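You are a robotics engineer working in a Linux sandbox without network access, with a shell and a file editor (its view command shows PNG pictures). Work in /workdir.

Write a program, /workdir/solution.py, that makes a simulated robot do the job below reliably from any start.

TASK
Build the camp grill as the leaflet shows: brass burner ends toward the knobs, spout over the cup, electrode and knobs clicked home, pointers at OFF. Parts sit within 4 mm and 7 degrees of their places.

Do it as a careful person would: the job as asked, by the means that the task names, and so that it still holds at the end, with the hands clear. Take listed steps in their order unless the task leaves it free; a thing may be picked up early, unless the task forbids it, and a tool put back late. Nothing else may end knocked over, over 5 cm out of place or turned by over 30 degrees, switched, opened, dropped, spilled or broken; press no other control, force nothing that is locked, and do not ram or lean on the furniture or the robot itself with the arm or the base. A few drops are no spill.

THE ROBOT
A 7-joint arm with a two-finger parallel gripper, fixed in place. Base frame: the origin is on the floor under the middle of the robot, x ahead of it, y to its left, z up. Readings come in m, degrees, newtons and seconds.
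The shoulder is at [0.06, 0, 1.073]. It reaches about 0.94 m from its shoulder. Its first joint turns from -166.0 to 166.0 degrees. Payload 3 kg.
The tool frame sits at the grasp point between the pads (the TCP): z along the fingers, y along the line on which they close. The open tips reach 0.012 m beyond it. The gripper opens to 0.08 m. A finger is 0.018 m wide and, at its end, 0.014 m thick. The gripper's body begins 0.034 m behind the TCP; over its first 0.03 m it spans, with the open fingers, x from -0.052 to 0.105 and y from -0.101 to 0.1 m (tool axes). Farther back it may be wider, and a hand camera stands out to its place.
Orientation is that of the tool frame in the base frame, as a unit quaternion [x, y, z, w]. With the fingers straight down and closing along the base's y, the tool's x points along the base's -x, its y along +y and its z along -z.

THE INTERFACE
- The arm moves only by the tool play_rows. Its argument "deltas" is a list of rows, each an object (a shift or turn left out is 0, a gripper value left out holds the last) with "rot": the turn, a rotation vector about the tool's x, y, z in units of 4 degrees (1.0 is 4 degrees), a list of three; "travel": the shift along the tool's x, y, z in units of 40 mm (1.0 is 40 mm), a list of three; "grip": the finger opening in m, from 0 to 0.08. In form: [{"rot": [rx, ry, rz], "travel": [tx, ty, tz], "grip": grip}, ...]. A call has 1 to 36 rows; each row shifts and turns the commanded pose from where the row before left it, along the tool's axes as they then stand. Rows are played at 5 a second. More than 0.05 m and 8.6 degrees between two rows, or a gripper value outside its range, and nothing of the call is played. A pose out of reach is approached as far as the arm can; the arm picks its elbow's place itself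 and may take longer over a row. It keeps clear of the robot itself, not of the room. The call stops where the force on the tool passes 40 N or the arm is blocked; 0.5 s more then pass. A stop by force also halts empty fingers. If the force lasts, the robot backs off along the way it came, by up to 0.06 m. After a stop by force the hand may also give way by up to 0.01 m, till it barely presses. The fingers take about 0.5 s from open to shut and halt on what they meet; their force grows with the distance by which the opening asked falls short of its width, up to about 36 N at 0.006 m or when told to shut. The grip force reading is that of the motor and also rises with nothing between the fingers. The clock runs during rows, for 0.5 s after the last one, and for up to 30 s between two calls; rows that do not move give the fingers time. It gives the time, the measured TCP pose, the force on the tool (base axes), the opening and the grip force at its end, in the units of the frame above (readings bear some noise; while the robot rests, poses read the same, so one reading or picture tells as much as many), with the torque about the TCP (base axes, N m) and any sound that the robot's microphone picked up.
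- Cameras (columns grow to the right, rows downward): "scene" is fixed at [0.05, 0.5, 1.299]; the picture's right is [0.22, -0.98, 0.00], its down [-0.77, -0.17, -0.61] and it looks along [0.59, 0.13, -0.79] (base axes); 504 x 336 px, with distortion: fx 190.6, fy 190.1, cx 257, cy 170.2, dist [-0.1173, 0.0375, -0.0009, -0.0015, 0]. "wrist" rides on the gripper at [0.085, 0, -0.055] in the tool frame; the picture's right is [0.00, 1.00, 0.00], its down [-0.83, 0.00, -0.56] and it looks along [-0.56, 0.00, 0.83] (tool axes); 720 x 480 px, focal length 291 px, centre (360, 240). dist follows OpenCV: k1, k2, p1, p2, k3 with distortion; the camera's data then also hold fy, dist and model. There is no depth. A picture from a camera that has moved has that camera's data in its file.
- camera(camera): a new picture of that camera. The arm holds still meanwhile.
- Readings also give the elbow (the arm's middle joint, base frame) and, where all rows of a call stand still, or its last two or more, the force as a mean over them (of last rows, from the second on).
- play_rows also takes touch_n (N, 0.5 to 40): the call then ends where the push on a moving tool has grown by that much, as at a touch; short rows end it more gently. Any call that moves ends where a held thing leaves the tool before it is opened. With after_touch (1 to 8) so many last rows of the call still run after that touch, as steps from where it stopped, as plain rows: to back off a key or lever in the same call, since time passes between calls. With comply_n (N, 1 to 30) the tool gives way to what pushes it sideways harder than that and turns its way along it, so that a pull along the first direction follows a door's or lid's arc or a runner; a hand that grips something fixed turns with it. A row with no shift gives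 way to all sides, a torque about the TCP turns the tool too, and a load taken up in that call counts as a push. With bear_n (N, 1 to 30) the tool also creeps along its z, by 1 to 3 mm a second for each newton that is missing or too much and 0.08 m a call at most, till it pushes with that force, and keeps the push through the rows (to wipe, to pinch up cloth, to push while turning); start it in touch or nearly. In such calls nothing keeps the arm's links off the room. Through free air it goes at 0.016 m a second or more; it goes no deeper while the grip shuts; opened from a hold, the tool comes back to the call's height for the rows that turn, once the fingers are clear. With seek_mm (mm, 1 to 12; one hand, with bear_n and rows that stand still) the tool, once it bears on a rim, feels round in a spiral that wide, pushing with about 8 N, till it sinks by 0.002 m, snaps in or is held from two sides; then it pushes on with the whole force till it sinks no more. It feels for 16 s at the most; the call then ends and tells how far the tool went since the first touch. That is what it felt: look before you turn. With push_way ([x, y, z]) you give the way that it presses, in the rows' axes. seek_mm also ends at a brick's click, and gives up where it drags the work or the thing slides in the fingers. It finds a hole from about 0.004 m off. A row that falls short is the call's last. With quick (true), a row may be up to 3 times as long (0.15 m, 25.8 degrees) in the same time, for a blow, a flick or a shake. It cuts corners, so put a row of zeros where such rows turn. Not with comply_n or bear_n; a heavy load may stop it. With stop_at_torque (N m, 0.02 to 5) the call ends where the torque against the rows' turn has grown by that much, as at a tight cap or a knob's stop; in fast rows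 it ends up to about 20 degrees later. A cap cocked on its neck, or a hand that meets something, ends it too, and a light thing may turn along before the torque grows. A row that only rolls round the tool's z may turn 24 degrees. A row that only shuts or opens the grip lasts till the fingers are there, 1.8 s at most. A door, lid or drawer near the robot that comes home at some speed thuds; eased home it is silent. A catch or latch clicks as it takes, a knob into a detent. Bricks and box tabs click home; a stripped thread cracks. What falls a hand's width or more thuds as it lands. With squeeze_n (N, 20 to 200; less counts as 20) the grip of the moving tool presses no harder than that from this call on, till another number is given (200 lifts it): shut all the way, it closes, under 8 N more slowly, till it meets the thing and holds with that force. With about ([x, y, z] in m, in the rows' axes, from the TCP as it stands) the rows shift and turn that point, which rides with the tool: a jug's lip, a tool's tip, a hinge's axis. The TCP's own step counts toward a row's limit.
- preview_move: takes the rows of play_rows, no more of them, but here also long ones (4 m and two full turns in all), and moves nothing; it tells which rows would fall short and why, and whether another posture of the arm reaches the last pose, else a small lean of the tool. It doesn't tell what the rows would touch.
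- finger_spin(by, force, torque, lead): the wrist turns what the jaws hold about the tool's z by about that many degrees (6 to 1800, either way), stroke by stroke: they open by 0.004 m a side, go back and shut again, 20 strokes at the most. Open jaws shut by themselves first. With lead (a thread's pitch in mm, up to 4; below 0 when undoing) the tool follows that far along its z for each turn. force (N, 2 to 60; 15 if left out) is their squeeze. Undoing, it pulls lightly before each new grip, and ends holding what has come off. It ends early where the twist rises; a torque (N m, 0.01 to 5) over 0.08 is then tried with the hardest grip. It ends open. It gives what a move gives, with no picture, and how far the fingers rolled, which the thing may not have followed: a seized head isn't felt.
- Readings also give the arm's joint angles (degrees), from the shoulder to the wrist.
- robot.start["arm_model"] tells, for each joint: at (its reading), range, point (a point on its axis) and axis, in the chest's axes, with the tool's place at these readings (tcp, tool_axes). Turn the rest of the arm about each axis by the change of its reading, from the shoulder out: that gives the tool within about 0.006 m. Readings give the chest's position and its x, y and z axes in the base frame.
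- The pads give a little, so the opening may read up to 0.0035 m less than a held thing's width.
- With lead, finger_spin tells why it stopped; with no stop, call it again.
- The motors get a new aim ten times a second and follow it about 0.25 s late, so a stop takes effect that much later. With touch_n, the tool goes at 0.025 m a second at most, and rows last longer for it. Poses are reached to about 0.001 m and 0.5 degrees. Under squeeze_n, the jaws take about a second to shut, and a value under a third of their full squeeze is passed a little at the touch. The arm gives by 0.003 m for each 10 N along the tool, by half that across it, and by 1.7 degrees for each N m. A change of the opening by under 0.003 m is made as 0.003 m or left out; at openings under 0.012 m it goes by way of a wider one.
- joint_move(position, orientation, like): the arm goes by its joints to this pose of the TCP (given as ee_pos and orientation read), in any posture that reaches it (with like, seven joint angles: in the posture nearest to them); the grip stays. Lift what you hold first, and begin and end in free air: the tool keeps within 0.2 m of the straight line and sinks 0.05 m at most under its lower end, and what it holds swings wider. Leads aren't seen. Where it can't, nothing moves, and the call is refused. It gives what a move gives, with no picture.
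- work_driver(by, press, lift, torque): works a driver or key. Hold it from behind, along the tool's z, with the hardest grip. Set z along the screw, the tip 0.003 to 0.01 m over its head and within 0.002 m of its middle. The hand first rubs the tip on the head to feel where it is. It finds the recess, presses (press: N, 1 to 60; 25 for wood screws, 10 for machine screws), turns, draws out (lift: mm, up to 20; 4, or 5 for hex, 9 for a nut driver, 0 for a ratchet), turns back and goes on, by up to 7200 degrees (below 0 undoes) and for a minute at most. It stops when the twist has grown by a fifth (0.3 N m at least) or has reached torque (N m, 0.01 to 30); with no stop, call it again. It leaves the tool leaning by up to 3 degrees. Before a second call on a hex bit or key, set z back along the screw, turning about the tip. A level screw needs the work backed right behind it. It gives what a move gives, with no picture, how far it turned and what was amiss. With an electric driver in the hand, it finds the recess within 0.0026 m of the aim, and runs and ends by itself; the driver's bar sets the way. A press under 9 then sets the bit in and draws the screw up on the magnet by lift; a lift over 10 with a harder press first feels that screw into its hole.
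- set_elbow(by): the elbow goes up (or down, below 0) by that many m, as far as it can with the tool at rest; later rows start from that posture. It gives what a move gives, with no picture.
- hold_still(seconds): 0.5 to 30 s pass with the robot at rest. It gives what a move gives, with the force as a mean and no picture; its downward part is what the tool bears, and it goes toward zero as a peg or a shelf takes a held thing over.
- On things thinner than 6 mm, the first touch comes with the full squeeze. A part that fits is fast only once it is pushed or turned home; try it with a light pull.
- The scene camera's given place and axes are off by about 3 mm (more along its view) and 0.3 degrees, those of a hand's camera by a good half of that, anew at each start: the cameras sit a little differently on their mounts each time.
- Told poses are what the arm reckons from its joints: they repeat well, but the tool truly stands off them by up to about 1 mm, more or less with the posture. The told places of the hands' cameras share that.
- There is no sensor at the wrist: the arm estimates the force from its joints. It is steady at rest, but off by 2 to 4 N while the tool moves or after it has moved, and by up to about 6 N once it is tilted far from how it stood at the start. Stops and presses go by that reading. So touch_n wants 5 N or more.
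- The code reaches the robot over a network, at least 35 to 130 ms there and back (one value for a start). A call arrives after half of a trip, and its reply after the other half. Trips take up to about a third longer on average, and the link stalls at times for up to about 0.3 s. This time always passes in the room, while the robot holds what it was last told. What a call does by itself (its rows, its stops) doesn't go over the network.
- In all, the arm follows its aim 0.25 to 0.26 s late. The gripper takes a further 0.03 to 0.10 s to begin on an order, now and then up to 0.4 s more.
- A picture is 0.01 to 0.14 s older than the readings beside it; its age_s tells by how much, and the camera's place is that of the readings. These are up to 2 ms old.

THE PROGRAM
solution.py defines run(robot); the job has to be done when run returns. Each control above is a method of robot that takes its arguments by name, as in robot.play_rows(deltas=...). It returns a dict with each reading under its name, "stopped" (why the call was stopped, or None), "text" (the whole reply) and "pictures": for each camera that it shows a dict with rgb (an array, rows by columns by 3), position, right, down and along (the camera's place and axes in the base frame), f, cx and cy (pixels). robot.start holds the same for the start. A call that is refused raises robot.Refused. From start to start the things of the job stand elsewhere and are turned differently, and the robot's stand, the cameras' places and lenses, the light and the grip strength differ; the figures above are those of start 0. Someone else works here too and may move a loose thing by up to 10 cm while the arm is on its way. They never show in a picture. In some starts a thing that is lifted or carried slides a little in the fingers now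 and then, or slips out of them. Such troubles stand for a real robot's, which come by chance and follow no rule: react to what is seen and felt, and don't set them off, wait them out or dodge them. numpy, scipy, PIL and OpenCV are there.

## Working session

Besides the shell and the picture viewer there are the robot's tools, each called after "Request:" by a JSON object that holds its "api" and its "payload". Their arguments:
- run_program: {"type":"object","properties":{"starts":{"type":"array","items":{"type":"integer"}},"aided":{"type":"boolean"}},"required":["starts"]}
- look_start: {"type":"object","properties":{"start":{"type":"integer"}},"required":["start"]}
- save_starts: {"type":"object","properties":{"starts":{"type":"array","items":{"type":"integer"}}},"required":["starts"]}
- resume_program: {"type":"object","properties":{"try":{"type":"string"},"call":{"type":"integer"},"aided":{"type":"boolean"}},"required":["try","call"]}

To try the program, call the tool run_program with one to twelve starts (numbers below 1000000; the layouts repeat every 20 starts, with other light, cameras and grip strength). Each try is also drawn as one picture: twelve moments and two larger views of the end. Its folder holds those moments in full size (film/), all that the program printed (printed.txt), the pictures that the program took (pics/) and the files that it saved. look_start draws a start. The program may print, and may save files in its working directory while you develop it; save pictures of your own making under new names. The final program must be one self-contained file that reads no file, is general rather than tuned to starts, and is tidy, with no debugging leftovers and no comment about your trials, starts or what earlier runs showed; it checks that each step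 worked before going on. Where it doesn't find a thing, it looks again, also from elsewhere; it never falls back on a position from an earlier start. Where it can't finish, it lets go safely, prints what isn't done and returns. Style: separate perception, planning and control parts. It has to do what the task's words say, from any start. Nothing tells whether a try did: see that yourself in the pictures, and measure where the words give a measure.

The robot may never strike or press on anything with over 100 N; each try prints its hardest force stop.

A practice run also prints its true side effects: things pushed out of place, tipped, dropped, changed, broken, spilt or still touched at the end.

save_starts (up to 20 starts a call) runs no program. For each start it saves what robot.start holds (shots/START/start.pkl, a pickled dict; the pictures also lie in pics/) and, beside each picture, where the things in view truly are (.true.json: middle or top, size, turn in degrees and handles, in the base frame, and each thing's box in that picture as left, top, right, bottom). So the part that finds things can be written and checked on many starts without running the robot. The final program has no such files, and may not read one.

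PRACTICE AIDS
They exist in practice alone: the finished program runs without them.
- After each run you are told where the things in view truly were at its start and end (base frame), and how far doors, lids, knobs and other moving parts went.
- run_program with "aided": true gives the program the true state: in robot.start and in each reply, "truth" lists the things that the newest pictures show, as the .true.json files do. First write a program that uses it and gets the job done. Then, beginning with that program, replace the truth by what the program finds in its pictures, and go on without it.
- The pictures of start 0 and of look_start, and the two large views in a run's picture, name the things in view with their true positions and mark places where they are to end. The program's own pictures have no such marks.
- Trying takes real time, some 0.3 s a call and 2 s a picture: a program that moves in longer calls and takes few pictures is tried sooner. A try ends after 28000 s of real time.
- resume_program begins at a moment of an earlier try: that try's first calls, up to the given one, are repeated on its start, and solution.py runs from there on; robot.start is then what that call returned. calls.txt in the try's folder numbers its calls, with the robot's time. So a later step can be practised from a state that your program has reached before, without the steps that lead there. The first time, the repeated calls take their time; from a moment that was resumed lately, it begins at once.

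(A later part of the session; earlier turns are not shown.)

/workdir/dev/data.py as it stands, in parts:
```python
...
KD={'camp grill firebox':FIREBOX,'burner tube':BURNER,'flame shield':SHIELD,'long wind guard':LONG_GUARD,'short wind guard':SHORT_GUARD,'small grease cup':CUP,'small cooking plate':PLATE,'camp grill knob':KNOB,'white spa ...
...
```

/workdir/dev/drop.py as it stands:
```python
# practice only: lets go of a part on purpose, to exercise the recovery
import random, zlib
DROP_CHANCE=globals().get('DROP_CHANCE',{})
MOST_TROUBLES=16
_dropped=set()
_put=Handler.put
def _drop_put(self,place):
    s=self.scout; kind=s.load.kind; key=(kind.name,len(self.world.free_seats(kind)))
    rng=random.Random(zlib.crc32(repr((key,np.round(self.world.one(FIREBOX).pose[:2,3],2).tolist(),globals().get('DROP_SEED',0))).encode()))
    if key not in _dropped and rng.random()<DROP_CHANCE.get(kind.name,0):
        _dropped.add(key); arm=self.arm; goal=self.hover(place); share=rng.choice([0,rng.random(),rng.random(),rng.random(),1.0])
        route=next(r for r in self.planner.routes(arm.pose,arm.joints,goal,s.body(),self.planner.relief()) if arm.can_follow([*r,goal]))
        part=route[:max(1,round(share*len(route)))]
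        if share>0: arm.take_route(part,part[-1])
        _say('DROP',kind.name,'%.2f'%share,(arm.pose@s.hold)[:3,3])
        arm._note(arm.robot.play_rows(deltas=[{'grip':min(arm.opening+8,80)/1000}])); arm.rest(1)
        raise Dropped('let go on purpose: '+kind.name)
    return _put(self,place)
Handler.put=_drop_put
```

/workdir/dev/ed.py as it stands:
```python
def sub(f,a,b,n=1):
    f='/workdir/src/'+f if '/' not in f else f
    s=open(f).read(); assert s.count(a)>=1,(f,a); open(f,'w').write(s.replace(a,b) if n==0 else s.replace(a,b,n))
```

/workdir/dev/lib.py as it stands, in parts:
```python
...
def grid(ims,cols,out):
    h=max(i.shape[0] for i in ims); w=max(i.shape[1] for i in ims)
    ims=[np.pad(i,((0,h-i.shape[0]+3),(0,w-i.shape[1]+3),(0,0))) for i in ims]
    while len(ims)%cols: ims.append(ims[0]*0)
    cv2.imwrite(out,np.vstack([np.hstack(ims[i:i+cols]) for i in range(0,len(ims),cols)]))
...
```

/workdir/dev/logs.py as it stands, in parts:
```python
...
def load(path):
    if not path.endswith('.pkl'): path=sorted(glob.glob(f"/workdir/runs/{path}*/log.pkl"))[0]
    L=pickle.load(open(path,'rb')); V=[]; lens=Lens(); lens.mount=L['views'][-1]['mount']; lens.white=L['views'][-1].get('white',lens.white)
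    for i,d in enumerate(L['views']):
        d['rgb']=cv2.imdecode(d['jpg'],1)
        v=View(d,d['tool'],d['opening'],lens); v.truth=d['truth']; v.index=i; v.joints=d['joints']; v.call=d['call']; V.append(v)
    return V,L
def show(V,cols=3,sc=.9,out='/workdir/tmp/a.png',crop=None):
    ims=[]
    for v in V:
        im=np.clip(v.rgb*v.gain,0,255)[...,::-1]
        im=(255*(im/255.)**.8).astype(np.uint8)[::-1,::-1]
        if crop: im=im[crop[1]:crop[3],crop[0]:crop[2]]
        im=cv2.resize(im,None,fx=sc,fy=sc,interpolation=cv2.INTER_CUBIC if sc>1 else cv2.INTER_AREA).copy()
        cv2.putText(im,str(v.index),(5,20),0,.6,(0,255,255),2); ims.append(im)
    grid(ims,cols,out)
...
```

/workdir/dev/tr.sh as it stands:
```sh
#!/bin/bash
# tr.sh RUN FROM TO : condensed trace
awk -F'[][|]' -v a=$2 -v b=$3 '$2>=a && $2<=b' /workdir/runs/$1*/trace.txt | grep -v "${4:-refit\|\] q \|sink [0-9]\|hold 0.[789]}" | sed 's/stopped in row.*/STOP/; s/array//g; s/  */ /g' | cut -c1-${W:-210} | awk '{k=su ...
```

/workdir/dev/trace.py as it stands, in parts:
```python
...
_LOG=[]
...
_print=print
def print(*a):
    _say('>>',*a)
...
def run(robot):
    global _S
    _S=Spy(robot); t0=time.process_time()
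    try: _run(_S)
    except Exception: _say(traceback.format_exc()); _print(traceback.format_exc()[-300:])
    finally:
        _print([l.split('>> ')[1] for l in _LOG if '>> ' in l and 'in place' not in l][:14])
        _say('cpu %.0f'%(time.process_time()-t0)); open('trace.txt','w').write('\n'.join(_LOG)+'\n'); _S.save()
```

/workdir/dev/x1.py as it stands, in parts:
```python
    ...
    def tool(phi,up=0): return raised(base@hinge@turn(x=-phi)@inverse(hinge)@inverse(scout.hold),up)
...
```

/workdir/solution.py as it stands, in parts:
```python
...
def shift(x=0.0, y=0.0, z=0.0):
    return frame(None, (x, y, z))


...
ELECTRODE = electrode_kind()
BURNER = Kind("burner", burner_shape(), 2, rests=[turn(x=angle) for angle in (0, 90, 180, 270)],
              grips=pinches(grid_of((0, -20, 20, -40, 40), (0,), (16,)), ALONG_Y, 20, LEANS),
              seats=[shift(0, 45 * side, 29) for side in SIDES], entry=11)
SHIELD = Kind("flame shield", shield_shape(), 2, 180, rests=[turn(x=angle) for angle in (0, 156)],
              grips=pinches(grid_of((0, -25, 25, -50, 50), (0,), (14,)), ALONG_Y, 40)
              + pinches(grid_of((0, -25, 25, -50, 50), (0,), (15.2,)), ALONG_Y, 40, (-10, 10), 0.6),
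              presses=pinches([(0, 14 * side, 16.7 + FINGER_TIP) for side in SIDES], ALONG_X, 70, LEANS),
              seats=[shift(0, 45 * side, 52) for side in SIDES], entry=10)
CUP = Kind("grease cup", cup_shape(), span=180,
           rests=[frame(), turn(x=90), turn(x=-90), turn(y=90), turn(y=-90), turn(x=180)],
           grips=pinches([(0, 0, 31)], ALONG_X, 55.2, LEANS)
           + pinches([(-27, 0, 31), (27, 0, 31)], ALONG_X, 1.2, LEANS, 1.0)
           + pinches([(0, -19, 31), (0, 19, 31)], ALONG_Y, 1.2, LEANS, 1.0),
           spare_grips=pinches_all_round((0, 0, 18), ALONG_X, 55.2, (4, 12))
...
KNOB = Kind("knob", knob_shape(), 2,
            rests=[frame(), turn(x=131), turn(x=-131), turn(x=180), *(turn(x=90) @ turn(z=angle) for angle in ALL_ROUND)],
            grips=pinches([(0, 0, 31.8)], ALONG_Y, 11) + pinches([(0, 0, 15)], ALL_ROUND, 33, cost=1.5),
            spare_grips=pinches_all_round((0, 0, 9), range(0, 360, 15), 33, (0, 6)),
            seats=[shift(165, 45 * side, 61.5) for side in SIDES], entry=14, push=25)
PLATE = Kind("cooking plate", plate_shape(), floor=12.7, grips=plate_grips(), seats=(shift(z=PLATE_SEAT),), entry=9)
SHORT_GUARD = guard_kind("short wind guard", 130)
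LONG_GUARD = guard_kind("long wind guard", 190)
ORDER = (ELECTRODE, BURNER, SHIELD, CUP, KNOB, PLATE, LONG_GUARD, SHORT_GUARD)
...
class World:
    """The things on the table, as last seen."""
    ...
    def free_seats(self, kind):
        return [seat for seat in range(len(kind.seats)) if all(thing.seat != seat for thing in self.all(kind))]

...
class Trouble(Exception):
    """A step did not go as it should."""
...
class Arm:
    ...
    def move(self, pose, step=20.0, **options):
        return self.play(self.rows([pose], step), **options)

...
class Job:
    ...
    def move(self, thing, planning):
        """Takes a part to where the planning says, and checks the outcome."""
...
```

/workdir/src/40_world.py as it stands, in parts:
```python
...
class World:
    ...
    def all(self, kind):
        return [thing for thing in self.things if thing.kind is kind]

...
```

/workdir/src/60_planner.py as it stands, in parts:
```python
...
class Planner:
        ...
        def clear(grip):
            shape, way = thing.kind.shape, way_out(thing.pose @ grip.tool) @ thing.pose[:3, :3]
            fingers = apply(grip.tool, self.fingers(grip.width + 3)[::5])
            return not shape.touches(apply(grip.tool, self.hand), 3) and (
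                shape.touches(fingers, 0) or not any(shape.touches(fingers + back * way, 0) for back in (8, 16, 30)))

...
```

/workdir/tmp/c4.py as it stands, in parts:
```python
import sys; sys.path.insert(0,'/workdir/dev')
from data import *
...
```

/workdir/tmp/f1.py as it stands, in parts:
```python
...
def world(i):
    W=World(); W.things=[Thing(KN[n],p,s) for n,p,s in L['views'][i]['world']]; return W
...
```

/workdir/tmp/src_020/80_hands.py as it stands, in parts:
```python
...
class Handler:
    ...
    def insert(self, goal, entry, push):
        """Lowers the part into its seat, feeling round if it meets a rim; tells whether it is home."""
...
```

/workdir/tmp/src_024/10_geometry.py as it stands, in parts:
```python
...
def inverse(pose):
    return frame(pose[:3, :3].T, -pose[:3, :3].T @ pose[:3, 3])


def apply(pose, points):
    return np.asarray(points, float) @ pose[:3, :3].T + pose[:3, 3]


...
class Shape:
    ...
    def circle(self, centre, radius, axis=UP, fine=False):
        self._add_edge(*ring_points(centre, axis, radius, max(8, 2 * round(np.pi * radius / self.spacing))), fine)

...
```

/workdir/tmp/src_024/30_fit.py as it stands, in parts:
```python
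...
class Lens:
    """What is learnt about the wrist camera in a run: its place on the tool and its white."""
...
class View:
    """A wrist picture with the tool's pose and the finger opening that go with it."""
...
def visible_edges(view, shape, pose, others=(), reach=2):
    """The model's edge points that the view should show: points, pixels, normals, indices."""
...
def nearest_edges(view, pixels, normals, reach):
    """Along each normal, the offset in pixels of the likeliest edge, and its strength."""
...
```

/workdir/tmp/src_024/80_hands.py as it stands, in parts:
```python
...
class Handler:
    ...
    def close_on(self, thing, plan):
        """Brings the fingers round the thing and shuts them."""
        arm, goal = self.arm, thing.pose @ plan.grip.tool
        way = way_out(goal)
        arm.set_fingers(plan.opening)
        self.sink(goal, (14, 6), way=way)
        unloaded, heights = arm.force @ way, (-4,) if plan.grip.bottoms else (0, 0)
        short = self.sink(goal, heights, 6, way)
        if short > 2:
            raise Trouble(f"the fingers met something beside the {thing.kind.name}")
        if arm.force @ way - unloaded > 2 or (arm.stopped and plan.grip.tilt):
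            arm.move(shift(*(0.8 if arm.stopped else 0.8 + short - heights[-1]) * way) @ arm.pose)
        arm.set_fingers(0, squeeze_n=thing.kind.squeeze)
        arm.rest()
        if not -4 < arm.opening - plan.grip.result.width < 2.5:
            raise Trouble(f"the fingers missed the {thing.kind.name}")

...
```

```bash
cd /workdir && sed -n 25,237p src/20_models.py
```

```text
def hand_shape():
    """The gripper's body, the camera and the wrist in the tool frame."""
    shape = Shape(4)
    shape.solid([(x * half, y, z) for x in SIDES for y in (-102, 102) for half, z in ((22, -34), (32, -60), (32, -105))])
    shape.block((-53, -20), (-15, 15), (-100, -43))
    shape.block((64, 106), (-19, 19), (-90, -39))
    shape.block((20, 100), (-19, 19), (-110, -62))
    shape.rod((0, 0, -100), (0, 0, -250), 55)
    return shape


def channel_shape():
    """The guide for one end of a wind guard; the origin is at the guard's lower corner."""
    shape = Shape(1.2)
    shape.block((-11.3, 3.4), (-4.6, 4.6), (-5, 22))
    shape.line((-11, -4.6, 22), (3.4, -4.6, 22), (3.4, 4.6, 22), (-11, 4.6, 22))
    shape.line((-11, -3.05, 22), (0.55, -3.05, 22), (0.55, 3.05, 22), (-11, 3.05, 22), fine=True)
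    return shape


def firebox_shape():
    """x points to the knobs, y away from the cup holder."""
    shape = Shape(4)
    shape.rectangle((-119.9, 119.9), (-89.85, 89.85), 73.9)
    shape.rectangle((-117.1, 117.1), (-87.1, 87.1), 73.9)
    shape.rectangle((-117, 117), (-87, 87), 20.3)
    shape.line((120, -89.85, 59), (190, -89.85, 59), (190, 89.85, 59), (120, 89.85, 59))
    shape.rectangle((-32, 32), (-141.5, -94.5), 44.5)
    shape.block((-120, 120), (-90, 90), (16, 20))
    shape.block((120, 190), (-90, 90), (16, 59))
    shape.block((-32, 32), (-141.5, -94.5), (25, 29))
    shape.paint("dark", (145, 185), (-20, 0, 20), (59,))
    shape.paint("red", (-118.5, 118.5), (-60, -20, 20, 60), (74,))
    shape.paint("red", (-60, -20, 20, 60), (-88.5, 88.5), (74,))
    shape.paint("red", (-70, -50, 50, 70), (-90, 90), (45,))
    shape.paint("red", (-120,), (-30, 0, 30), (45,))
    shape.rod((0, 0, 20), (0, 0, 32), 7.4)
    shape.spacing = 2
    shape.circle((0, 0, 31.8), 7.35)
    shape.circle((0, 0, 31.8), 3.45)
    for x, y in POSTS:
        shape.circle((x, y, 81.8), 8)
        shape.circle((x, y, 81.8), 4.4)
    shape.spacing = 4
    for x, y in POSTS:
        shape.rod((x, y, 20), (x, y, POST_TOP), 8)
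    for side in SIDES:
        shape.block((-120, 120), (87 * side, 90 * side), (20, 74))
        shape.block((117 * side, 120 * side), (-90, 90), (20, 74))
        shape.block((29 * side, 32 * side), (-141.5, -94.5), (29, 44))
        shape.block((-32, 32), (-118 + 21 * side, -118 + 23.5 * side), (29, 44))
        shape.block((161.3, 168.7), (42 * side, 48 * side), (59, 74.5))
        shape.rectangle((161.8, 168.2), (42.5 * side, 47.5 * side), 75)
        for end in SIDES:
            shape.block((101.3 * end, 117 * end), (22.5 * side, 67.5 * side), (20, 52))
            shape.line((101.4 * end, 22.5 * side, 51.8), (101.4 * end, 67.5 * side, 51.8))
            shape.line((116.8 * end, 26 * side, 52), (116.8 * end, 64 * side, 52))
            for y in (45 + 20.5 * end, 45 + 22.5 * end):
                shape.block((104.5 * side, 117 * side), (y - 1, y + 1), (52, 61))
                shape.block((104.5 * side, 117 * side), (-y - 1, -y + 1), (52, 61))
        for x in (-75, 55):
            shape.block((x - 5, x + 5), (32 * side, 58 * side), (20, 28.5))
            for end in SIDES:
                shape.line((x + 4.7 * end, 34 * side, 28.4), (x + 4.7 * end, 56 * side, 28.4))
                shape.block((x - 5, x + 5), (45 * side + 11 * end, 45 * side + 13.5 * end), (28, 39))
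    for length, seats in GUARD_SEATS.items():
        for seat, angle in product(seats, (0, 180)):
            shape.attach(channel_shape(), seat @ turn(z=angle) @ shift(length / 2), True)
    return shape


def tray_shape(width, guard_length, holder=False):
    """y points to the end where the wind guards stand."""
    shape = Shape(5)
    x, y = width / 2, 165
    shape.rectangle((-x, x), (-y, y), 14)
    shape.rectangle((3 - x, x - 3), (3 - y, y - 3), 14)
    shape.rectangle((3 - x, x - 3), (3 - y, y - 3), TRAY_FLOOR)
    shape.block((-x, x), (-y, y), (0, TRAY_FLOOR))
    for side in SIDES:
        shape.block((-x, x), (side * y, side * (y - 3)), (0, 14))
        shape.block((side * x, side * (x - 3)), (-y, y), (0, 14))
    shape.paint("tan", (3 - x, x - 3), (-140, -70, 0, 70, 140), (14,))
    shape.paint("tan", (-90, -30, 30, 90), (3 - y, y - 3), (14,))
    for (x, y), end, side in product(GUARD_CLIPS[guard_length], SIDES, SIDES):
        middle = x + end * (guard_length / 2 - 18)
        shape.block((middle - 6, middle + 6), (y + 2.2 * side, y + 5 * side), (TRAY_FLOOR, 22))
    if holder:
        for x, y, _ in ring_points((19.5, -135, 0), UP, 6.2, 8)[0]:
            shape.block((x - 1.5, x + 1.5), (y - 1.5, y + 1.5), (TRAY_FLOOR, 15))
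    return shape


def leaflet_shape():
    """The sheet leans back along y; two dark drawings lie near its lower edge."""
    shape = Shape(12)
    sheet = shift(0, -96.5, 5.5) @ turn(x=54.3)
    corners = apply(sheet, [(-210, 0, 0), (210, 0, 0), (210, 322, 0), (-210, 322, 0)])
    shape.loop(*corners)
    shape.spacing = 3
    shape.loop(*apply(sheet, [(62, 25, 0), (148, 25, 0), (148, 73, 0), (62, 73, 0)]))
    shape.solid([*corners, (-210, 97, 0), (210, 97, 0)])
    shape.paints.append(("dark", apply(sheet, grid_of((-120, -100, 75, 95, 115), (55,), (0,)))))
    shape.paints.append(("red", apply(sheet, [(-135, 34, 0), (-100, 24, 0), (-85, 20, 0), (-72, 17, 0)])))
    shape.paints.append(("white", apply(sheet, grid_of((-185, -30, 30, 185), (25, 55), (0,)))))
    return shape


def electrode_shape():
    """The thick pin points down."""
    shape = Shape(1.5)
    shape.rod((0, 0, 0), (0, 0, 9.5), 2.4)
    shape.rod((0, 0, 9.5), (0, 0, 36), 6.5)
    shape.rod((0, 0, 36), (0, 0, 44), 1.0)
    shape.circle((0, 0, 0.2), 2.3)
    shape.circle((0, 0, 9.6), 6.3)
    shape.circle((0, 0, 36.3), 6.3)
    shape.paints.append(("white", np.vstack([ring_points((0, 0, z), UP, 6.5, 12)[0] for z in (15, 23, 31)])))
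    shape.paint("white", (-3, 3), (-3, 3), (37,))
    return shape


def burner_shape():
    """The brass end points along x."""
    shape = Shape(4)
    shape.solid([(x + end * inset, side * (10 - inset), z) for x, end in ((-100, 1), (74.8, -1)) for side in SIDES
                 for inset, z in ((0, 0), (0, 13.5), (2, 16))])
    shape.rectangle((-98.8, 74), (-8.8, 8.8), 15.2)
    shape.spacing = 2
    shape.rod((75, 0, 8), (99.7, 0, 8), 7.4)
    shape.circle((99.7, 0, 8), 7.3, (1, 0, 0))
    for x, y in grid_of(61.7 - 7.015 * np.arange(23), (-4, 4)):
        shape.circle((x, y, 16), 1.25, fine=True)
    shape.paint("brass", (81, 87, 93), (-3, 3), (15,))
    shape.paint("steel", (-85, -45, -5, 35, 65), (0,), (16,))
    return shape


def shield_shape():
    shape = Shape(4)
    profile = [(-20, 0), (-20, 10), (0, 19), (20, 10), (20, 0)]
    shape.solid([(x, y, z) for x in (-115.5, 115.5) for y, z in profile])
    for y, z in profile:
        shape.line((-115.5, y, z), (115.5, y, z))
    shape.spacing = 2
    for end in SIDES:
        shape.line(*[(115.5 * end, y, z) for y, z in profile[1:-1]])
    shape.paint("dark", np.linspace(-108, 108, 9), (-13, 13), (13.5,))
    return shape


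def cup_shape():
    shape = Shape(2)
    shape.solid([*grid_of((-25, 25), (-19.6, 19.6), (0, 35.8)), *grid_of((-27.6, 27.6), (-17, 17), (0, 35.8))])
    for side in SIDES:
        for x, y in ((27.7, 19.7), (26.4, 18.4)):
            shape.line((-23, y * side, 35.8), (23, y * side, 35.8))
            shape.line((x * side, -15, 35.8), (x * side, 15, 35.8))
        shape.line((-22, 19.5 * side, 0.5), (22, 19.5 * side, 0.5))
        shape.line((27.5 * side, -14, 0.5), (27.5 * side, 14, 0.5))
    shape.paint("steel", (-18, 0, 18), (-10, 10), (35.8,))
    return shape


def knob_shape():
    """The orange pointer lies along -x."""
    shape = Shape(1.5)
    shape.rod((0, 0, 1.7), (0, 0, 14.3), 16.6)
    shape.rod((0, 0, 0), (0, 0, 18.2), 15.4, outline=False)
    for height, radius in ((0.2, 5.3), (0.2, 15.6), (1.7, 16.65), (13.8, 16.7), (18.1, 15.85)):
        shape.circle((0, 0, height), radius)
    shape.block((-15.2, 15.2), (-5.3, 5.3), (18, 28.1))
    shape.rectangle((-15.3, 15.3), (-5.5, 5.5), 28.2)
    shape.rectangle((-15.2, -1.8), (-2.05, 2.05), 29.4)
    shape.paint("orange", (-13, -9, -5), (0,), (29.4,))
    shape.paint("dark", (3, 8, 13), (0,), (29,))
    shape.paint("dark", (-7, 0, 7), (-11, 11), (0, 18.4))
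    shape.paints.append(("dark", ring_points((0, 0, 8), UP, 16.6, 8)[0]))
    return shape


def plate_shape():
    """The spout points along -y; the origin is level with the ends of the four pins."""
    shape = Shape(4)
    shape.block((-117.7, 117.7), (-87.8, 87.8), (9, 12.7))
    shape.block((-12, 12), (-104, -87), (9, 12.5))
    shape.block((-117.7, 117.7), (84.4, 87.8), (12, 30))
    shape.line((-12, -88, 12.5), (-12, -104, 12.5), (12, -104, 12.5), (12, -88, 12.5))
    for side in SIDES:
        shape.block((114.4 * side, 117.7 * side), (-87.8, 87.8), (12, 30))
        shape.block((12 * side, 117.7 * side), (-87.8, -84.4), (12, 30))
        for x, y, z in ((117.7, 87.8, 30), (114.4, 84.4, 30), (114.4, 84.4, 12.7), (117.7, 87.8, 9)):
            shape.line((0, y, z), (x * side, y, z), (x * side, -y, z), (12 * side, -y, z))
    for x, y in POSTS:
        shape.rod((x, y, 0), (x, y, 9), 3, outline=False)
    shape.paint("dark", (-100, -35, 35, 100), (-70, 0, 70), (13,))
    shape.paint("dark", (-6, 6), (-100, -95), (13,))
    return shape


def guard_shape(length):
    shape = Shape(3)
    half = length / 2
    profile = [(-half, 0), (-half, 52), (16 - half, 68), (half - 16, 68), (half, 52), (half, 0)]
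    shape.solid([(x, y, z) for y in (-1.4, 1.4) for x, z in profile])
    for side in SIDES:
        shape.loop(*[(x, 1.35 * side, z) for x, z in profile])
    shape.spacing = 0.08        # seen edge-on, only the corners tell where it is along its length
    for x, z in profile[1:-1]:
        shape.line((x, -0.8, z), (x, 0.8, z))
    return shape
```

```bash
cd /workdir && cat >> dev/drop.py <<'E'
# a part that fails again and again is written off, so that the try goes on with the others
MOST_TROUBLES,MOST_MOVES=40,60
_KINDS=globals().get('KINDS',ORDER); _skip={}; _tries={}
_free=World.free_seats
Job.undone=lambda s:[k for k in _KINDS if len(s.world.free_seats(k))>_skip.get(k.name,0)]
_next=Job.next_part
def _next_part(s,kind):
    key=(kind.name,len(s.world.free_seats(kind)),_skip.get(kind.name,0)); _tries[key]=_tries.get(key,0)+1
    if _tries[key]>7 or (_tries[key]>2 and sum("can't be gripped" in l or 'was found' in l for l in _LOG[-40:] if '>> ' in l and kind.name in l)>1):
        _skip[kind.name]=len(s.world.free_seats(kind)); raise Trouble('WRITTEN OFF '+kind.name)
    return _next(s,kind)
Job.next_part=_next_part
E
cat > tmp/q_small.py <<'E'
DROP_CHANCE={'electrode':1,'burner':1,'flame shield':1,'grease cup':1,'knob':1}
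KINDS=(ELECTRODE,BURNER,SHIELD,CUP,KNOB)
E
cat > tmp/q_guards.py <<'E'
DROP_CHANCE={'long wind guard':1,'short wind guard':1}
KINDS=(PLATE,LONG_GUARD,SHORT_GUARD)
E
python3 - <<'E'
import sys; sys.path.insert(0,'/workdir/dev')
from ed import sub
s=open('/workdir/dev/trace.py').read()
s=s.replace("""_print([l.split('>> ')[1] for l in _LOG if '>> ' in l and 'in place' not in l][:14])""","""_print(' | '.join(l.split('>> ')[1].replace('let go on purpose:','DROP').replace('set down on the way','down').replace('is not where it should be','amiss').replace("can't be gripped where it lies",'NOGRIP').replace('the ','').replace('wind guard','') for l in _LOG if '>> ' in l and 'in place' not in l)[:900])""")
open('/workdir/dev/trace.py','w').write(s)
# a surer lift-off before the fingers shut on the plate
sub('80_hands.py','''        if arm.force @ way - unloaded > 2 or (arm.stopped and plan.grip.tilt):
            arm.move(shift(*(0.8 if arm.stopped else 0.8 + short - heights[-1]) * way) @ arm.pose)
''','''        if arm.force @ way - unloaded > 2 or plan.grip.tilt:
            arm.move(shift(*(0.8 if arm.stopped else 0.8 + short - heights[-1]) * way) @ arm.pose)
''')
E
python3 dev/build.py dev/spy.py dev/trace.py tmp/q_small.py dev/drop.py && python3 -c "import ast;ast.parse(open('solution.py').read())"
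```

```text
(no output)
```

Request:
{"api": "run_program", "payload": {"starts": [13,16,18,19], "aided": true}}

```text
start 13: the program ran to its end; ended at 3027 s after 1821 calls; force stops 1, the hardest at 40 N; side effects: none; picture: runs/026_start13/film.png
truly, at the start (base frame, m): camp grill firebox middle [0.398, 0.333, 0.781], turned -134.0 degrees; burner tube middle [0.515, 0.062, 0.752], turned -45.0 degrees; flame shield middle [0.594, 0.141, 0.753], turned -45.0 degrees; burner tube middle [0.551, 0.098, 0.752], turned -45.0 degrees; flame shield middle [0.644, 0.191, 0.753], turned -45.0 degrees; long wind guard middle [0.253, 0.712, 0.778], turned -45.0 degrees; short wind guard middle [0.694, 0.27, 0.778], turned -45.0 degrees; short wind guard middle [0.697, 0.216, 0.778], turned -45.0 degrees; small grease cup middle [0.118, 0.455, 0.762], turned -45.0 degrees; small cooking plate middle [0.16, 0.619, 0.759], turned -45.0 degrees; camp grill knob middle [-0.014, 0.587, 0.758], turned -45.0 degrees; camp grill knob middle [0.031, 0.542, 0.758], turned -45.0 degrees; camp grill leaflet middle [0.685, 0.517, 0.873], turned -52.0 degrees
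truly, at the end (base frame, m): camp grill firebox middle [0.396, 0.333, 0.781], turned -134.0 degrees; burner tube middle [0.46, 0.308, 0.777], turned -133.0 degrees; flame shield middle [0.461, 0.308, 0.801], turned 46.0 degrees; burner tube middle [0.551, 0.099, 0.752], turned -45.0 degrees; flame shield middle [0.419, 0.375, 0.801], turned 54.0 degrees; long wind guard middle [0.253, 0.712, 0.778], turned -45.0 degrees; short wind guard middle [0.694, 0.27, 0.778], turned -45.0 degrees; short wind guard middle [0.696, 0.215, 0.778], turned -45.0 degrees; small grease cup middle [0.342, 0.422, 0.787], turned -134.0 degrees; small cooking plate middle [0.16, 0.619, 0.759], turned -45.0 degrees; camp grill knob middle [0.346, 0.19, 0.816], turned -134.0 degrees; camp grill knob middle [0.032, 0.531, 0.761], turned -118.0 degrees; camp grill plate tray middle [0.152, 0.612, 0.751], turned -45.0 degrees
DROP electrode | DROP burner | burner NOGRIP | burner NOGRIP | WRITTEN OFF burner | DROP flame shield | DROP flame shield | a part slipped from fingers | flame shield NOGRIP | flame shield NOGRIP | WRITTEN OFF flame shield | DROP grease cup | DROP knob | no knob was found | no knob was found | no knob was found | no knob was found | arm found no way | arm found no way | arm found no way | arm found no way | arm found no way | arm found no way | arm found no way | arm found no way | arm found no way | arm found no way | arm found no way | arm found no way | arm found no way | arm found no way | arm found no way | arm found no way | arm found no way | arm found no way | no knob was found | no knob was found | arm found no way | arm found no way | arm found no way | not done: knob

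start 16: the program ran to its end; ended at 1969 s after 1211 calls; force stops 0; side effects: none; picture: runs/026_start16/film.png
truly, at the start (base frame, m): camp grill firebox middle [0.34, 0.337, 0.781], turned -46.0 degrees; burner tube middle [0.479, 0.027, 0.752], turned -45.0 degrees; flame shield middle [0.559, 0.106, 0.753], turned -45.0 degrees; burner tube middle [0.515, 0.063, 0.752], turned -45.0 degrees; flame shield middle [0.608, 0.155, 0.753], turned -45.0 degrees; long wind guard middle [0.217, 0.677, 0.778], turned -45.0 degrees; short wind guard middle [0.659, 0.235, 0.778], turned -45.0 degrees; short wind guard middle [0.661, 0.18, 0.778], turned -45.0 degrees; small grease cup middle [0.083, 0.419, 0.762], turned -45.0 degrees; small cooking plate middle [0.125, 0.584, 0.759], turned -45.0 degrees; camp grill knob middle [-0.049, 0.552, 0.758], turned -45.0 degrees; camp grill knob middle [-0.004, 0.506, 0.758], turned -45.0 degrees; white spark electrode middle [0.052, 0.488, 0.75], turned -5.0 degrees; burner tray middle [0.573, 0.12, 0.751], turned -45.0 degrees; camp grill leaflet middle [0.631, 0.511, 0.873], turned -47.0 degrees
truly, at the end (base frame, m): camp grill firebox middle [0.338, 0.336, 0.781], turned -46.0 degrees; burner tube middle [0.479, 0.026, 0.752], turned -45.0 degrees; flame shield middle [0.365, 0.399, 0.801], turned 134.0 degrees; burner tube middle [0.529, 0.16, 0.752], turned 48.0 degrees; flame shield middle [0.299, 0.337, 0.801], turned -45.0 degrees; long wind guard middle [0.217, 0.677, 0.778], turned -45.0 degrees; short wind guard middle [0.658, 0.234, 0.778], turned -45.0 degrees; short wind guard middle [0.66, 0.179, 0.778], turned -45.0 degrees; small grease cup middle [0.248, 0.286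, 0.787], turned -46.0 degrees; small cooking plate middle [0.125, 0.584, 0.759], turned -45.0 degrees; camp grill knob middle [0.48, 0.282, 0.816], turned -45.0 degrees; camp grill knob middle [-0.016, 0.547, 0.758], turned -45.0 degrees; white spark electrode middle [0.211, 0.381, 0.834], turned -176.0 degrees; camp grill leaflet middle [0.631, 0.511, 0.873], turned -47.0 degrees; burner tray middle [0.572, 0.119, 0.751], turned -45.0 degrees; camp grill plate tray middle [0.117, 0.576, 0.751], turned -45.0 degrees
DROP electrode | electrode NOGRIP | electrode NOGRIP | WRITTEN OFF electrode | DROP burner | burner NOGRIP | burner NOGRIP | WRITTEN OFF burner | DROP flame shield | DROP flame shield | flame shield did not go in | DROP grease cup | DROP knob | DROP knob | knob down | knob down | knob down | knob down | knob down | knob down | WRITTEN OFF knob | grill is built

start 18: the program ran to its end; ended at 4639 s after 2523 calls; force stops 0; side effects: none; picture: runs/026_start18/film.png
truly, at the start (base frame, m): camp grill firebox middle [0.453, 0.272, 0.781], turned -142.0 degrees; burner tube middle [0.585, -0.008, 0.752], turned -45.0 degrees; flame shield middle [0.665, 0.071, 0.753], turned -45.0 degrees; burner tube middle [0.622, 0.028, 0.752], turned -45.0 degrees; flame shield middle [0.714, 0.12, 0.753], turned -45.0 degrees; long wind guard middle [0.323, 0.641, 0.778], turned -45.0 degrees; short wind guard middle [0.765, 0.199, 0.778], turned -45.0 degrees; short wind guard middle [0.767, 0.145, 0.778], turned -45.0 degrees; small grease cup middle [0.189, 0.384, 0.762], turned -45.0 degrees; small cooking plate middle [0.231, 0.549, 0.759], turned -45.0 degrees; camp grill knob middle [0.057, 0.516, 0.758], turned -45.0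 degrees; camp grill knob middle [0.102, 0.471, 0.758], turned -45.0 degrees; burner tray middle [0.679, 0.085, 0.751], turned -45.0 degrees
truly, at the end (base frame, m): camp grill firebox middle [0.453, 0.272, 0.781], turned -142.0 degrees; burner tube middle [0.456, 0.309, 0.777], turned -142.0 degrees; flame shield middle [0.457, 0.309, 0.801], turned 38.0 degrees; flame shield middle [0.513, 0.238, 0.801], turned 38.0 degrees; long wind guard middle [0.323, 0.641, 0.778], turned -45.0 degrees; short wind guard middle [0.765, 0.199, 0.778], turned -45.0 degrees; short wind guard middle [0.767, 0.145, 0.778], turned -45.0 degrees; small grease cup middle [0.412, 0.366, 0.787], turned -142.0 degrees; small cooking plate middle [0.231, 0.549, 0.759], turned -45.0 degrees; camp grill knob middle [0.378, 0.33, 0.754], turned -96.0 degrees; camp grill knob middle [0.383, 0.137, 0.816], turned -142.0 degrees; white spark electrode middle [0.305, 0.282, 0.747], turned -104.0 degrees; burner tray middle [0.679, 0.085, 0.751], turned -45.0 degrees; camp grill leaflet middle [0.713, 0.521, 0.873], turned -55.0 degrees; camp grill plate tray middle [0.223, 0.541, 0.751], turned -45.0 degrees
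DROP electrode | electrode amiss | electrode NOGRIP | electrode NOGRIP | WRITTEN OFF electrode | DROP burner | DROP burner | DROP flame shield | no burner was found | no burner was found | no burner was found | no burner was found | no burner was found | WRITTEN OFF burner | DROP flame shield | DROP grease cup | DROP knob | knob down | DROP knob | no knob was found | no knob was found | no knob was found | no knob was found | no knob was found | no knob was found | WRITTEN OFF knob | grill is built

start 19: the program ran to its end; ended at 2559 s after 1552 calls; force stops 0; side effects: none; picture: runs/026_start19/film.png
truly, at the start (base frame, m): camp grill firebox middle [0.311, 0.38, 0.781], turned -46.0 degrees; burner tube middle [0.444, 0.062, 0.752], turned -45.0 degrees; flame shield middle [0.523, 0.141, 0.753], turned -45.0 degrees; burner tube middle [0.48, 0.098, 0.752], turned -45.0 degrees; flame shield middle [0.573, 0.191, 0.753], turned -45.0 degrees; long wind guard middle [0.182, 0.712, 0.778], turned -45.0 degrees; short wind guard middle [0.624, 0.27, 0.778], turned -45.0 degrees; short wind guard middle [0.626, 0.216, 0.778], turned -45.0 degrees; small grease cup middle [0.047, 0.455, 0.762], turned -45.0 degrees; small cooking plate middle [0.089, 0.619, 0.759], turned -45.0 degrees; camp grill knob middle [-0.085, 0.587, 0.758], turned -45.0 degrees; camp grill knob middle [-0.039, 0.542, 0.758], turned -45.0 degrees; white spark electrode middle [0.018, 0.516, 0.75], turned 92.0 degrees; burner tray middle [0.537, 0.155, 0.751], turned -45.0 degrees; camp grill leaflet middle [0.553, 0.603, 0.873], turned -40.0 degrees
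truly, at the end (base frame, m): camp grill firebox middle [0.311, 0.38, 0.781], turned -46.0 degrees; burner tube middle [0.337, 0.443, 0.777], turned -46.0 degrees; flame shield middle [0.523, 0.141, 0.753], turned -45.0 degrees; burner tube middle [0.307, 0.359, 0.798], turned -47.0 degrees; flame shield middle [0.573, 0.191, 0.753], turned -45.0 degrees; long wind guard middle [0.182, 0.712, 0.778], turned -45.0 degrees; short wind guard middle [0.624, 0.27, 0.778], turned -45.0 degrees; short wind guard middle [0.626, 0.216, 0.778], turned -45.0 degrees; small grease cup middle [0.068, 0.476, 0.762], turned -44.0 degrees; small cooking plate middle [0.089, 0.619, 0.759], turned -45.0 degrees; camp grill knob middle [-0.085, 0.587, 0.758], turned -45.0 degrees; camp grill knob middle [-0.039, 0.542, 0.758], turned -45.0 degrees; white spark electrode middle [0.074, 0.473, 0.755], turned -165.0 degrees; camp grill leaflet middle [0.558, 0.609, 0.873], turned -41.0 degrees; burner tray middle [0.537, 0.155, 0.751], turned -45.0 degrees; camp grill plate tray middle [0.081, 0.612, 0.751], turned -45.0 degrees
DROP electrode | electrode amiss | arm found no way | arm found no way | arm found no way | arm found no way | arm found no way | arm found no way | arm found no way | arm found no way | electrode amiss | arm found no way | arm found no way | arm found no way | arm found no way | electrode amiss | arm found no way | arm found no way | arm found no way | arm found no way | arm found no way | arm found no way | arm found no way | arm found no way | electrode amiss | arm found no way | arm found no way | arm found no way | arm found no way | arm found no way | arm found no way | arm found no way | arm found no way | fingers met something beside electrode | electrode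 NOGRIP | WRITTEN OFF electrode | DROP burner | no burner was found | burner NOGRIP | WRITTEN OFF burner | not done: flame shield, grease cup, knob
```

```bash
cd /workdir && cat > dev/drops.py <<'E'
# drops.py RUN... : where each dropped part came to rest (truth), in the firebox's frame, and how it went on
from data import *
import re
for run in sys.argv[1:]:
    f=sorted(glob.glob(f'/workdir/runs/{run}*/trace.txt'))[0]; T=open(f).read().split('\n')
    L=pickle.load(open(f.replace('trace.txt','log.pkl'),'rb')); print('==',run)
    for n,l in enumerate(T):
        m=re.match(r'\[(\d+)\|v(\d+)\] (DROP (.*?) (\d\.\d\d) (.*)|RECOVER a part slipped.*)',l)
        if not m: continue
        v=int(m.group(2)); name=L['views'][v]['load'][0] if 'load' in L['views'][v] else '?'
        fb=[p for k,p,s in L['views'][v]['world'] if k=='firebox'][0]
        before=[t for w in L['views'][:v+1] for t in w['truth'] or []]
        known=[np.array(p)[:3,3] for k,p,s in L['views'][v]['world'] if k==name]
        kind=[k for k in KD.values() if k.name==name][0]; mids=[apply(p,kind.shape.middle) for k,p,s in L['views'][v]['world'] if k==name]
        res=None
        for w in L['views'][v+2:v+30]:
            c=[t for t in w['truth'] or [] if KD.get(t['name']) is kind and all(np.linalg.norm(np.array(t['centre'])*1e3-q)>8 for q in mids)]
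            if c: res=c[0]; break
        ev=[]
        for k in T[n+2:]:
            if 'DROP' in k or len(ev)>4: break
            if '>> ' in k: ev.append(k.split('>> ')[1].replace(name,'').replace('the ','').strip()[:22])
        print(m.group(1),'v%d'%v,name,m.group(5),res and (apply(inverse(fb),np.array(res['centre'])*1e3).round().astype(int).tolist(),'tilt',res['tilt']),ev)
E
cd dev; python3 drops.py 026_start13 026_start16 026_start18 026_start19 | cut -c1-220
```

```text
== 026_start13
56 v12 electrode 1.00 ([-6, 1, 49], 'tilt', 19) ['in place']
130 v24 burner 0.00 ([91, 254, 12], 'tilt', 0) ['in place', "can't be gripped where", "can't be gripped where", 'WRITTEN OFF']
274 v49 flame shield 0.40 ([20, 165, 58], 'tilt', 30) ['in place']
418 v75 flame shield 0.27 ([37, 215, 18], 'tilt', 157) ['a part slipped from fi', "can't be gripped where", "can't be gripped where", 'WRITTEN OFF']
524 v97 flame shield None ([-20, -32, 61], 'tilt', 157) ["can't be gripped where", "can't be gripped where", 'WRITTEN OFF']
682 v130 grease cup 0.79 ([35, -170, 18], 'tilt', 0) ['in place']
755 v142 knob 0.12 ([135, -419, 21], 'tilt', 87) ['in place', 'no  was found', 'no  was found', 'no  was found', 'no  was found']
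== 026_start16
66 v14 electrode 1.00 ([-95, -78, 94], 'tilt', 0) ["can't be gripped where", "can't be gripped where", 'WRITTEN OFF']
192 v39 burner 0.56 ([158, -14, 74], 'tilt', 11) ["can't be gripped where", "can't be gripped where", 'WRITTEN OFF']
294 v58 flame shield 0.29 ([271, -11, 55], 'tilt', 38) ['in place']
485 v96 flame shield 0.00 ([345, -12, 13], 'tilt', 0) ['did not go in', 'in place']
754 v146 grease cup 0.06 ([-212, -143, 22], 'tilt', 0) ['in place']
831 v158 knob 0.00 ([-398, -143, 18], 'tilt', 0) ['in place']
906 v170 knob 0.00 ([-336, -145, 19], 'tilt', 0) ['set down on way', 'set down on way', 'set down on way', 'set down on way', 'set down on way']
== 026_start18
57 v12 electrode 0.74 ([45, -112, 7], 'tilt', 90) ['is not where it should', "can't be gripped where", "can't be gripped where", 'WRITTEN OFF']
184 v36 burner 1.00 ([2, 46, 37], 'tilt', 0) ['in place']
267 v50 burner 0.99 ([0, -43, 37], 'tilt', 0) ['in place']
349 v64 flame shield 1.00 ([0, -45, 61], 'tilt', 0) ['no burner was found', 'no burner was found', 'no burner was found', 'no burner was found', 'no burner was found']
1060 v218 flame shield 0.00 ([-25, 271, 13], 'tilt', 0) ['in place']
1198 v244 grease cup 0.61 ([68, -181, 18], 'tilt', 0) ['in place']
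1348 v272 knob 1.00 ([166, 8, 74], 'tilt', 131) ['set down on way', 'in place']
1549 v311 knob 0.61 ([50, -109, 14], 'tilt', 131) ['no  was found', 'no  was found', 'no  was found', 'no  was found', 'no  was found']
== 026_start19
67 v14 electrode 0.34 ([-204, -125, 15], 'tilt', 90) ['is not where it should', 'arm found no way', 'arm found no way', 'arm found no way', 'arm found no way']
1311 v233 burner 0.66 ([79, -53, 70], 'tilt', 25) ['in place', 'no  was found', "can't be gripped where", 'WRITTEN OFF', 'not done: flame shield']
```

```bash
cd /workdir && W=170 dev/tr.sh 026_start13 128 250 '\] q \|sink \|hold 0.[789]\|refit fire\|0\.[789][0-9] \[' | head -30; echo; W=170 dev/tr.sh 026_start13 800 960 '\] q \|sink \|hold 0.[789]\|0\.[789][0-9] \[' | head -16; echo;  W=170 dev/tr.sh 026_start19 66 190 '\] q \|sink \|hold 0.[789]\|0\.[789][0-9] \[' | head -24
```

```text
[130|v24] DROP burner 0.00 [550.5 99.6 774.6]
[132|v24] >> let go on purpose: burner
[132|v24] RECOVER let go on purpose: burner None [550.7 99.3 790.3] None
[149|v27] refit burner 0.63 [-0.3 0.2 0.2 0. 0. -0.2] z744.2
[149|v27] stray burner [('0.89', ([549.8, 99.5, 753.4]), '-45 93'), ('0.31', ([515. , 65.6, 774.5]), '-48 99'), ('0.25', ([550.3, 123.7, 754.8]), '135 106')] TRUE [([0.51
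[149|v27] plan burner ('2.7 o25.0 w20.0', ([ 0., 0., 16.]), 'h135', 'p0', None, ('firebox', 1, 0))
[164|v29] closed o19.3 F [ 0.3 0.3 -0.6]
[179|v32] lower True short 0.5 clicks 1
[184|v33] >> burner in place
[184|v33] seat burner [-0.4 0. 0.2]
[193|v35] plan burner None
[193|v35] hindrance None
[193|v35] plan burner None
[193|v35] >> the burner can't be gripped where it lies
[193|v35] RECOVER the burner can't be gripped where it lies None [568.6 127.7 837.1] None
[219|v40] plan burner None
[219|v40] hindrance None
[219|v40] plan burner None
[219|v40] >> the burner can't be gripped where it lies
[219|v40] RECOVER the burner can't be gripped where it lies None [569. 127.7 837.6] None
[236|v43] >> WRITTEN OFF burner
[236|v43] RECOVER WRITTEN OFF burner None [551.2 119.5 895.6] None

[815|v155] refit flame shield 0.60 [-0.4 -1. -7.5 10.8 -0. 0.1] z816.8
[815|v155] stray knob [('0.44', ([ 91.7, 296.1, 748.9]), '-171 170'), ('0.43', ([114.6, 302.3, 749.4]), '159 134'), ('0.40', ([ 80. , 322.7, 748.4]), '75 170')] TRUE [([-
[840|v161] plan knob ('0.8 o25.0 w11.0', ([ 0. , 0. , 31.8]), 'h135', 'p0', None, ('firebox', 1, 0))
[845|v162] plan knob ('0.8 o25.0 w11.0', ([ 0. , 0. , 31.8]), 'h136', 'p0', None, ('firebox', 1, 0))
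[856|v163] closed o11.1 F [ 0.6 -0.5 0.1]
[859|v164] hold 0.62 [ 0.2 0.1 -0.2 0. 0.1 -0. ] o11.1 F [ 0.8 -0.5 -2. ]
[864|v165] hold 0.50 [ 0.2 -0. 0. 0. 0. -0. ] o11.1 F [ 0.6 -0.4 -0.9]
[868|v166] hold 0.47 [ 0.1 -0. 0.1 0.1 -0.1 -0. ] o11.1 F [0.2 0.6 0.1]
[874|v166] lower True short 0.8 clicks 2
[879|v167] >> knob in place
[879|v167] seat knob [ 1.1 -0.1 1.3]
[879|v167] >> no knob was found
[879|v167] RECOVER no knob was found None [347.5 189.3 900.4] None
[895|v170] refit flame shield 0.51 [-1. 2.4 5.2 -1.1 0.7 0.1] z811.0
[895|v170] refit knob 0.66 [-1. -0. -0.5 0. -0. -1.9] z802.2
[895|v170] stray knob [('0.41', ([412.4, 355.6, 833.1]), '-115 86'), ('0.35', ([335.7, 203.5, 840.9]), '-140 90'), ('0.32', ([397.5, 336.8, 821.5]), '-125 131')] TRUE [([

[67|v14] DROP electrode 0.34 [ 37.9 491. 793.9]
[69|v14] >> let go on purpose: electrode
[69|v14] RECOVER let go on purpose: electrode None [ 59.3 492.6 812.5] None
[85|v17] refit plate tray 0.62 [-0.1 0. -0. 0. 0. 0. ] z739.7
[85|v17] refit grease cup 0.30 [0. 0. 0. 0. 0. 0.] z743.9
[85|v17] refit knob 0.68 [ 0.1 0.1 0.1 0. 0. -2.5] z743.7
[85|v17] refit knob 0.66 [ 0.1 -0.2 -0.1 0. -0. -2.4] z743.8
[85|v17] stray electrode [('0.53', ([ 71. , 470.3, 755.7]), '-164 85'), ('0.34', ([175.8, 341. , 757.5]), '-155 52'), ('0.33', ([-75.2, 388.8, 761.6]), '101 27')] TRUE [(
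[110|v23] stray grease cup [('0.80', ([ 68.4, 476.1, 762.3]), '136 1'), ('0.76', ([ 43.2, 450. , 760.7]), '-44 87'), ('0.46', ([177., 361., 795.]), '-44 95')] TRUE [([0.0
[136|v29] refit leaflet 0.65 [-0.1 -0.2 0.1 -0. -0. -0. ] z740.1
[136|v29] refit plate tray 0.68 [ 0.2 -0.3 -0.3 0. 0. -0. ] z739.4
[136|v29] refit cooking plate 0.69 [ 0.2 -0.3 -0.6 0. 0.1 -0. ] z743.1
[136|v29] refit grease cup 0.67 [ 0.6 -0.4 0.3 -0. 0. -0.3] z744.7
[136|v29] plan electrode ('0.5 o27.0 w13.0', ([ 0., 0., 29.]), 'h94', 'p0', None, ('firebox', 0, 0))
[140|v30] refit electrode 0.11 [0. 0. 0. 0. 0. 0.] z746.0
[140|v30] >> the electrode is not where it should be
[140|v30] RECOVER the electrode is not where it should be None [-23.1 341.7 874.1] None
[156|v33] refit knob 0.66 [ 0.3 -0.2 0.1 0. 0. 0.4] z743.5
[156|v33] refit grease cup 0.64 [-0.8 -0.2 0.2 -0. 0. 0.3] z744.8
[156|v33] refit electrode 0.05 [0. 0. 0. 0. 0. 0.] z746.0
[156|v33] stray electrode [('0.60', ([-189. , 192.9, 752.8]), '-55 131'), ('0.51', ([-167.6, 207.8, 752.5]), '109 57'), ('0.40', ([-134.1, 242. , 763.2]), '129 26')] TRUE
[160|v33] >> the arm found no way
[160|v33] RECOVER the arm found no way None [-42.7 342.1 909.9] None
[177|v36] refit cooking plate 0.60 [ 0.8 1.3 0. -0. 0. -0.9] z743.6
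```

```bash
cd /workdir/dev && cat > mv.py <<'E'
# mv.py cols scale RUN:idx[:x0,y0,x1,y1] ... : overlays from several runs
from data import *
KN={k.name:k for k in KD.values()}; ims=[]; sc=float(sys.argv[2]); cache={}
def one(run,i):
    if run not in cache: cache.clear(); cache[run]=pickle.load(open(sorted(glob.glob(f"/workdir/runs/{run}*/log.pkl"))[0],'rb'))
    L=cache[run]; d=dict(L['views'][i]); lens=Lens(); lens.mount=L['views'][-1]['mount']; lens.white=L['views'][-1]['white']
    d['rgb']=cv2.imdecode(d['jpg'],1); return View(d,d['tool'],d['opening'],lens),d
for a in sys.argv[3:]:
    p=a.split(':'); v,d=one(p[0],int(p[1])); crop=list(map(int,p[2].split(','))) if len(p)>2 else None
    s=sc*(720/(crop[2]-crop[0]) if crop else 1)
    im=np.clip(v.rgb*v.gain,0,255)[...,::-1]
    im=cv2.resize((255*(im/255.)**.75).astype(np.uint8),None,fx=s,fy=s,interpolation=cv2.INTER_CUBIC)
    items=[(KN[n].shape,p) for n,p,_ in d.get('world',[])]
    if 'load' in d: items.append((KN[d['load'][0]].shape,v.tool@d['load'][1]))
    for k,(shape,pose) in enumerate(items):
        pts,pix,n,_=visible_edges(v,shape,pose,items[:k]+items[k+1:])
        if not len(pts): continue
        off,st=nearest_edges(v,pix,n,2.5)
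        for q,o,t in zip(pix,off,st): cv2.circle(im,tuple(np.round(((q+.5)*s-.5)*16).astype(int)),11,(0,255,0) if abs(o)<1 and t>3 else (0,0,255),-1,cv2.LINE_AA,4)
    im=im[::-1,::-1]
    if crop: im=im[int(crop[1]*s):int(crop[3]*s),int(crop[0]*s):int(crop[2]*s)]
    im=im.copy(); cv2.putText(im,p[0][-7:]+' '+p[1],(5,20),0,.6,(0,255,255),2); ims.append(im)
grid(ims,int(sys.argv[1]),'/workdir/tmp/a.png')
E
python3 mv.py 3 0.8 026_start13:35 026_start13:144 026_start13:146 026_start19:15 026_start19:17 026_start19:18; W=330 ./tr.sh 026_start13 755 815 zzz | grep stray | cut -c1-330;  W=330 ./tr.sh 026_start19 80 140 zzz | grep stray
```

```text
[774|v145] stray knob [('0.32', ([ 41.1, 375.6, 755.6]), '99 88'), ('0.26', ([-11.2, 369.7, 760.3]), '-14 92'), ('0.21', ([165.8, 505.5, 787.3]), '165 139')] TRUE [([-0.014, 0.587, 0.758], -45.0, 0), ([0.032, 0.531, 0.761], -118.0, 87)]
[815|v155] stray knob [('0.44', ([ 91.7, 296.1, 748.9]), '-171 170'), ('0.43', ([114.6, 302.3, 749.4]), '159 134'), ('0.40', ([ 80. , 322.7, 748.4]), '75 170')] TRUE [([-0.014, 0.587, 0.758], -45.0, 0), ([0.032, 0.531, 0.761], -118.0, 87)]
[85|v17] stray electrode [('0.53', ([ 71. , 470.3, 755.7]), '-164 85'), ('0.34', ([175.8, 341. , 757.5]), '-155 52'), ('0.33', ([-75.2, 388.8, 761.6]), '101 27')] TRUE [([0.074, 0.473, 0.755], -165.0, 90)]
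[110|v23] stray grease cup [('0.80', ([ 68.4, 476.1, 762.3]), '136 1'), ('0.76', ([ 43.2, 450. , 760.7]), '-44 87'), ('0.46', ([177., 361., 795.]), '-44 95')] TRUE [([0.068, 0.476, 0.762], -44.0, 0)]
```

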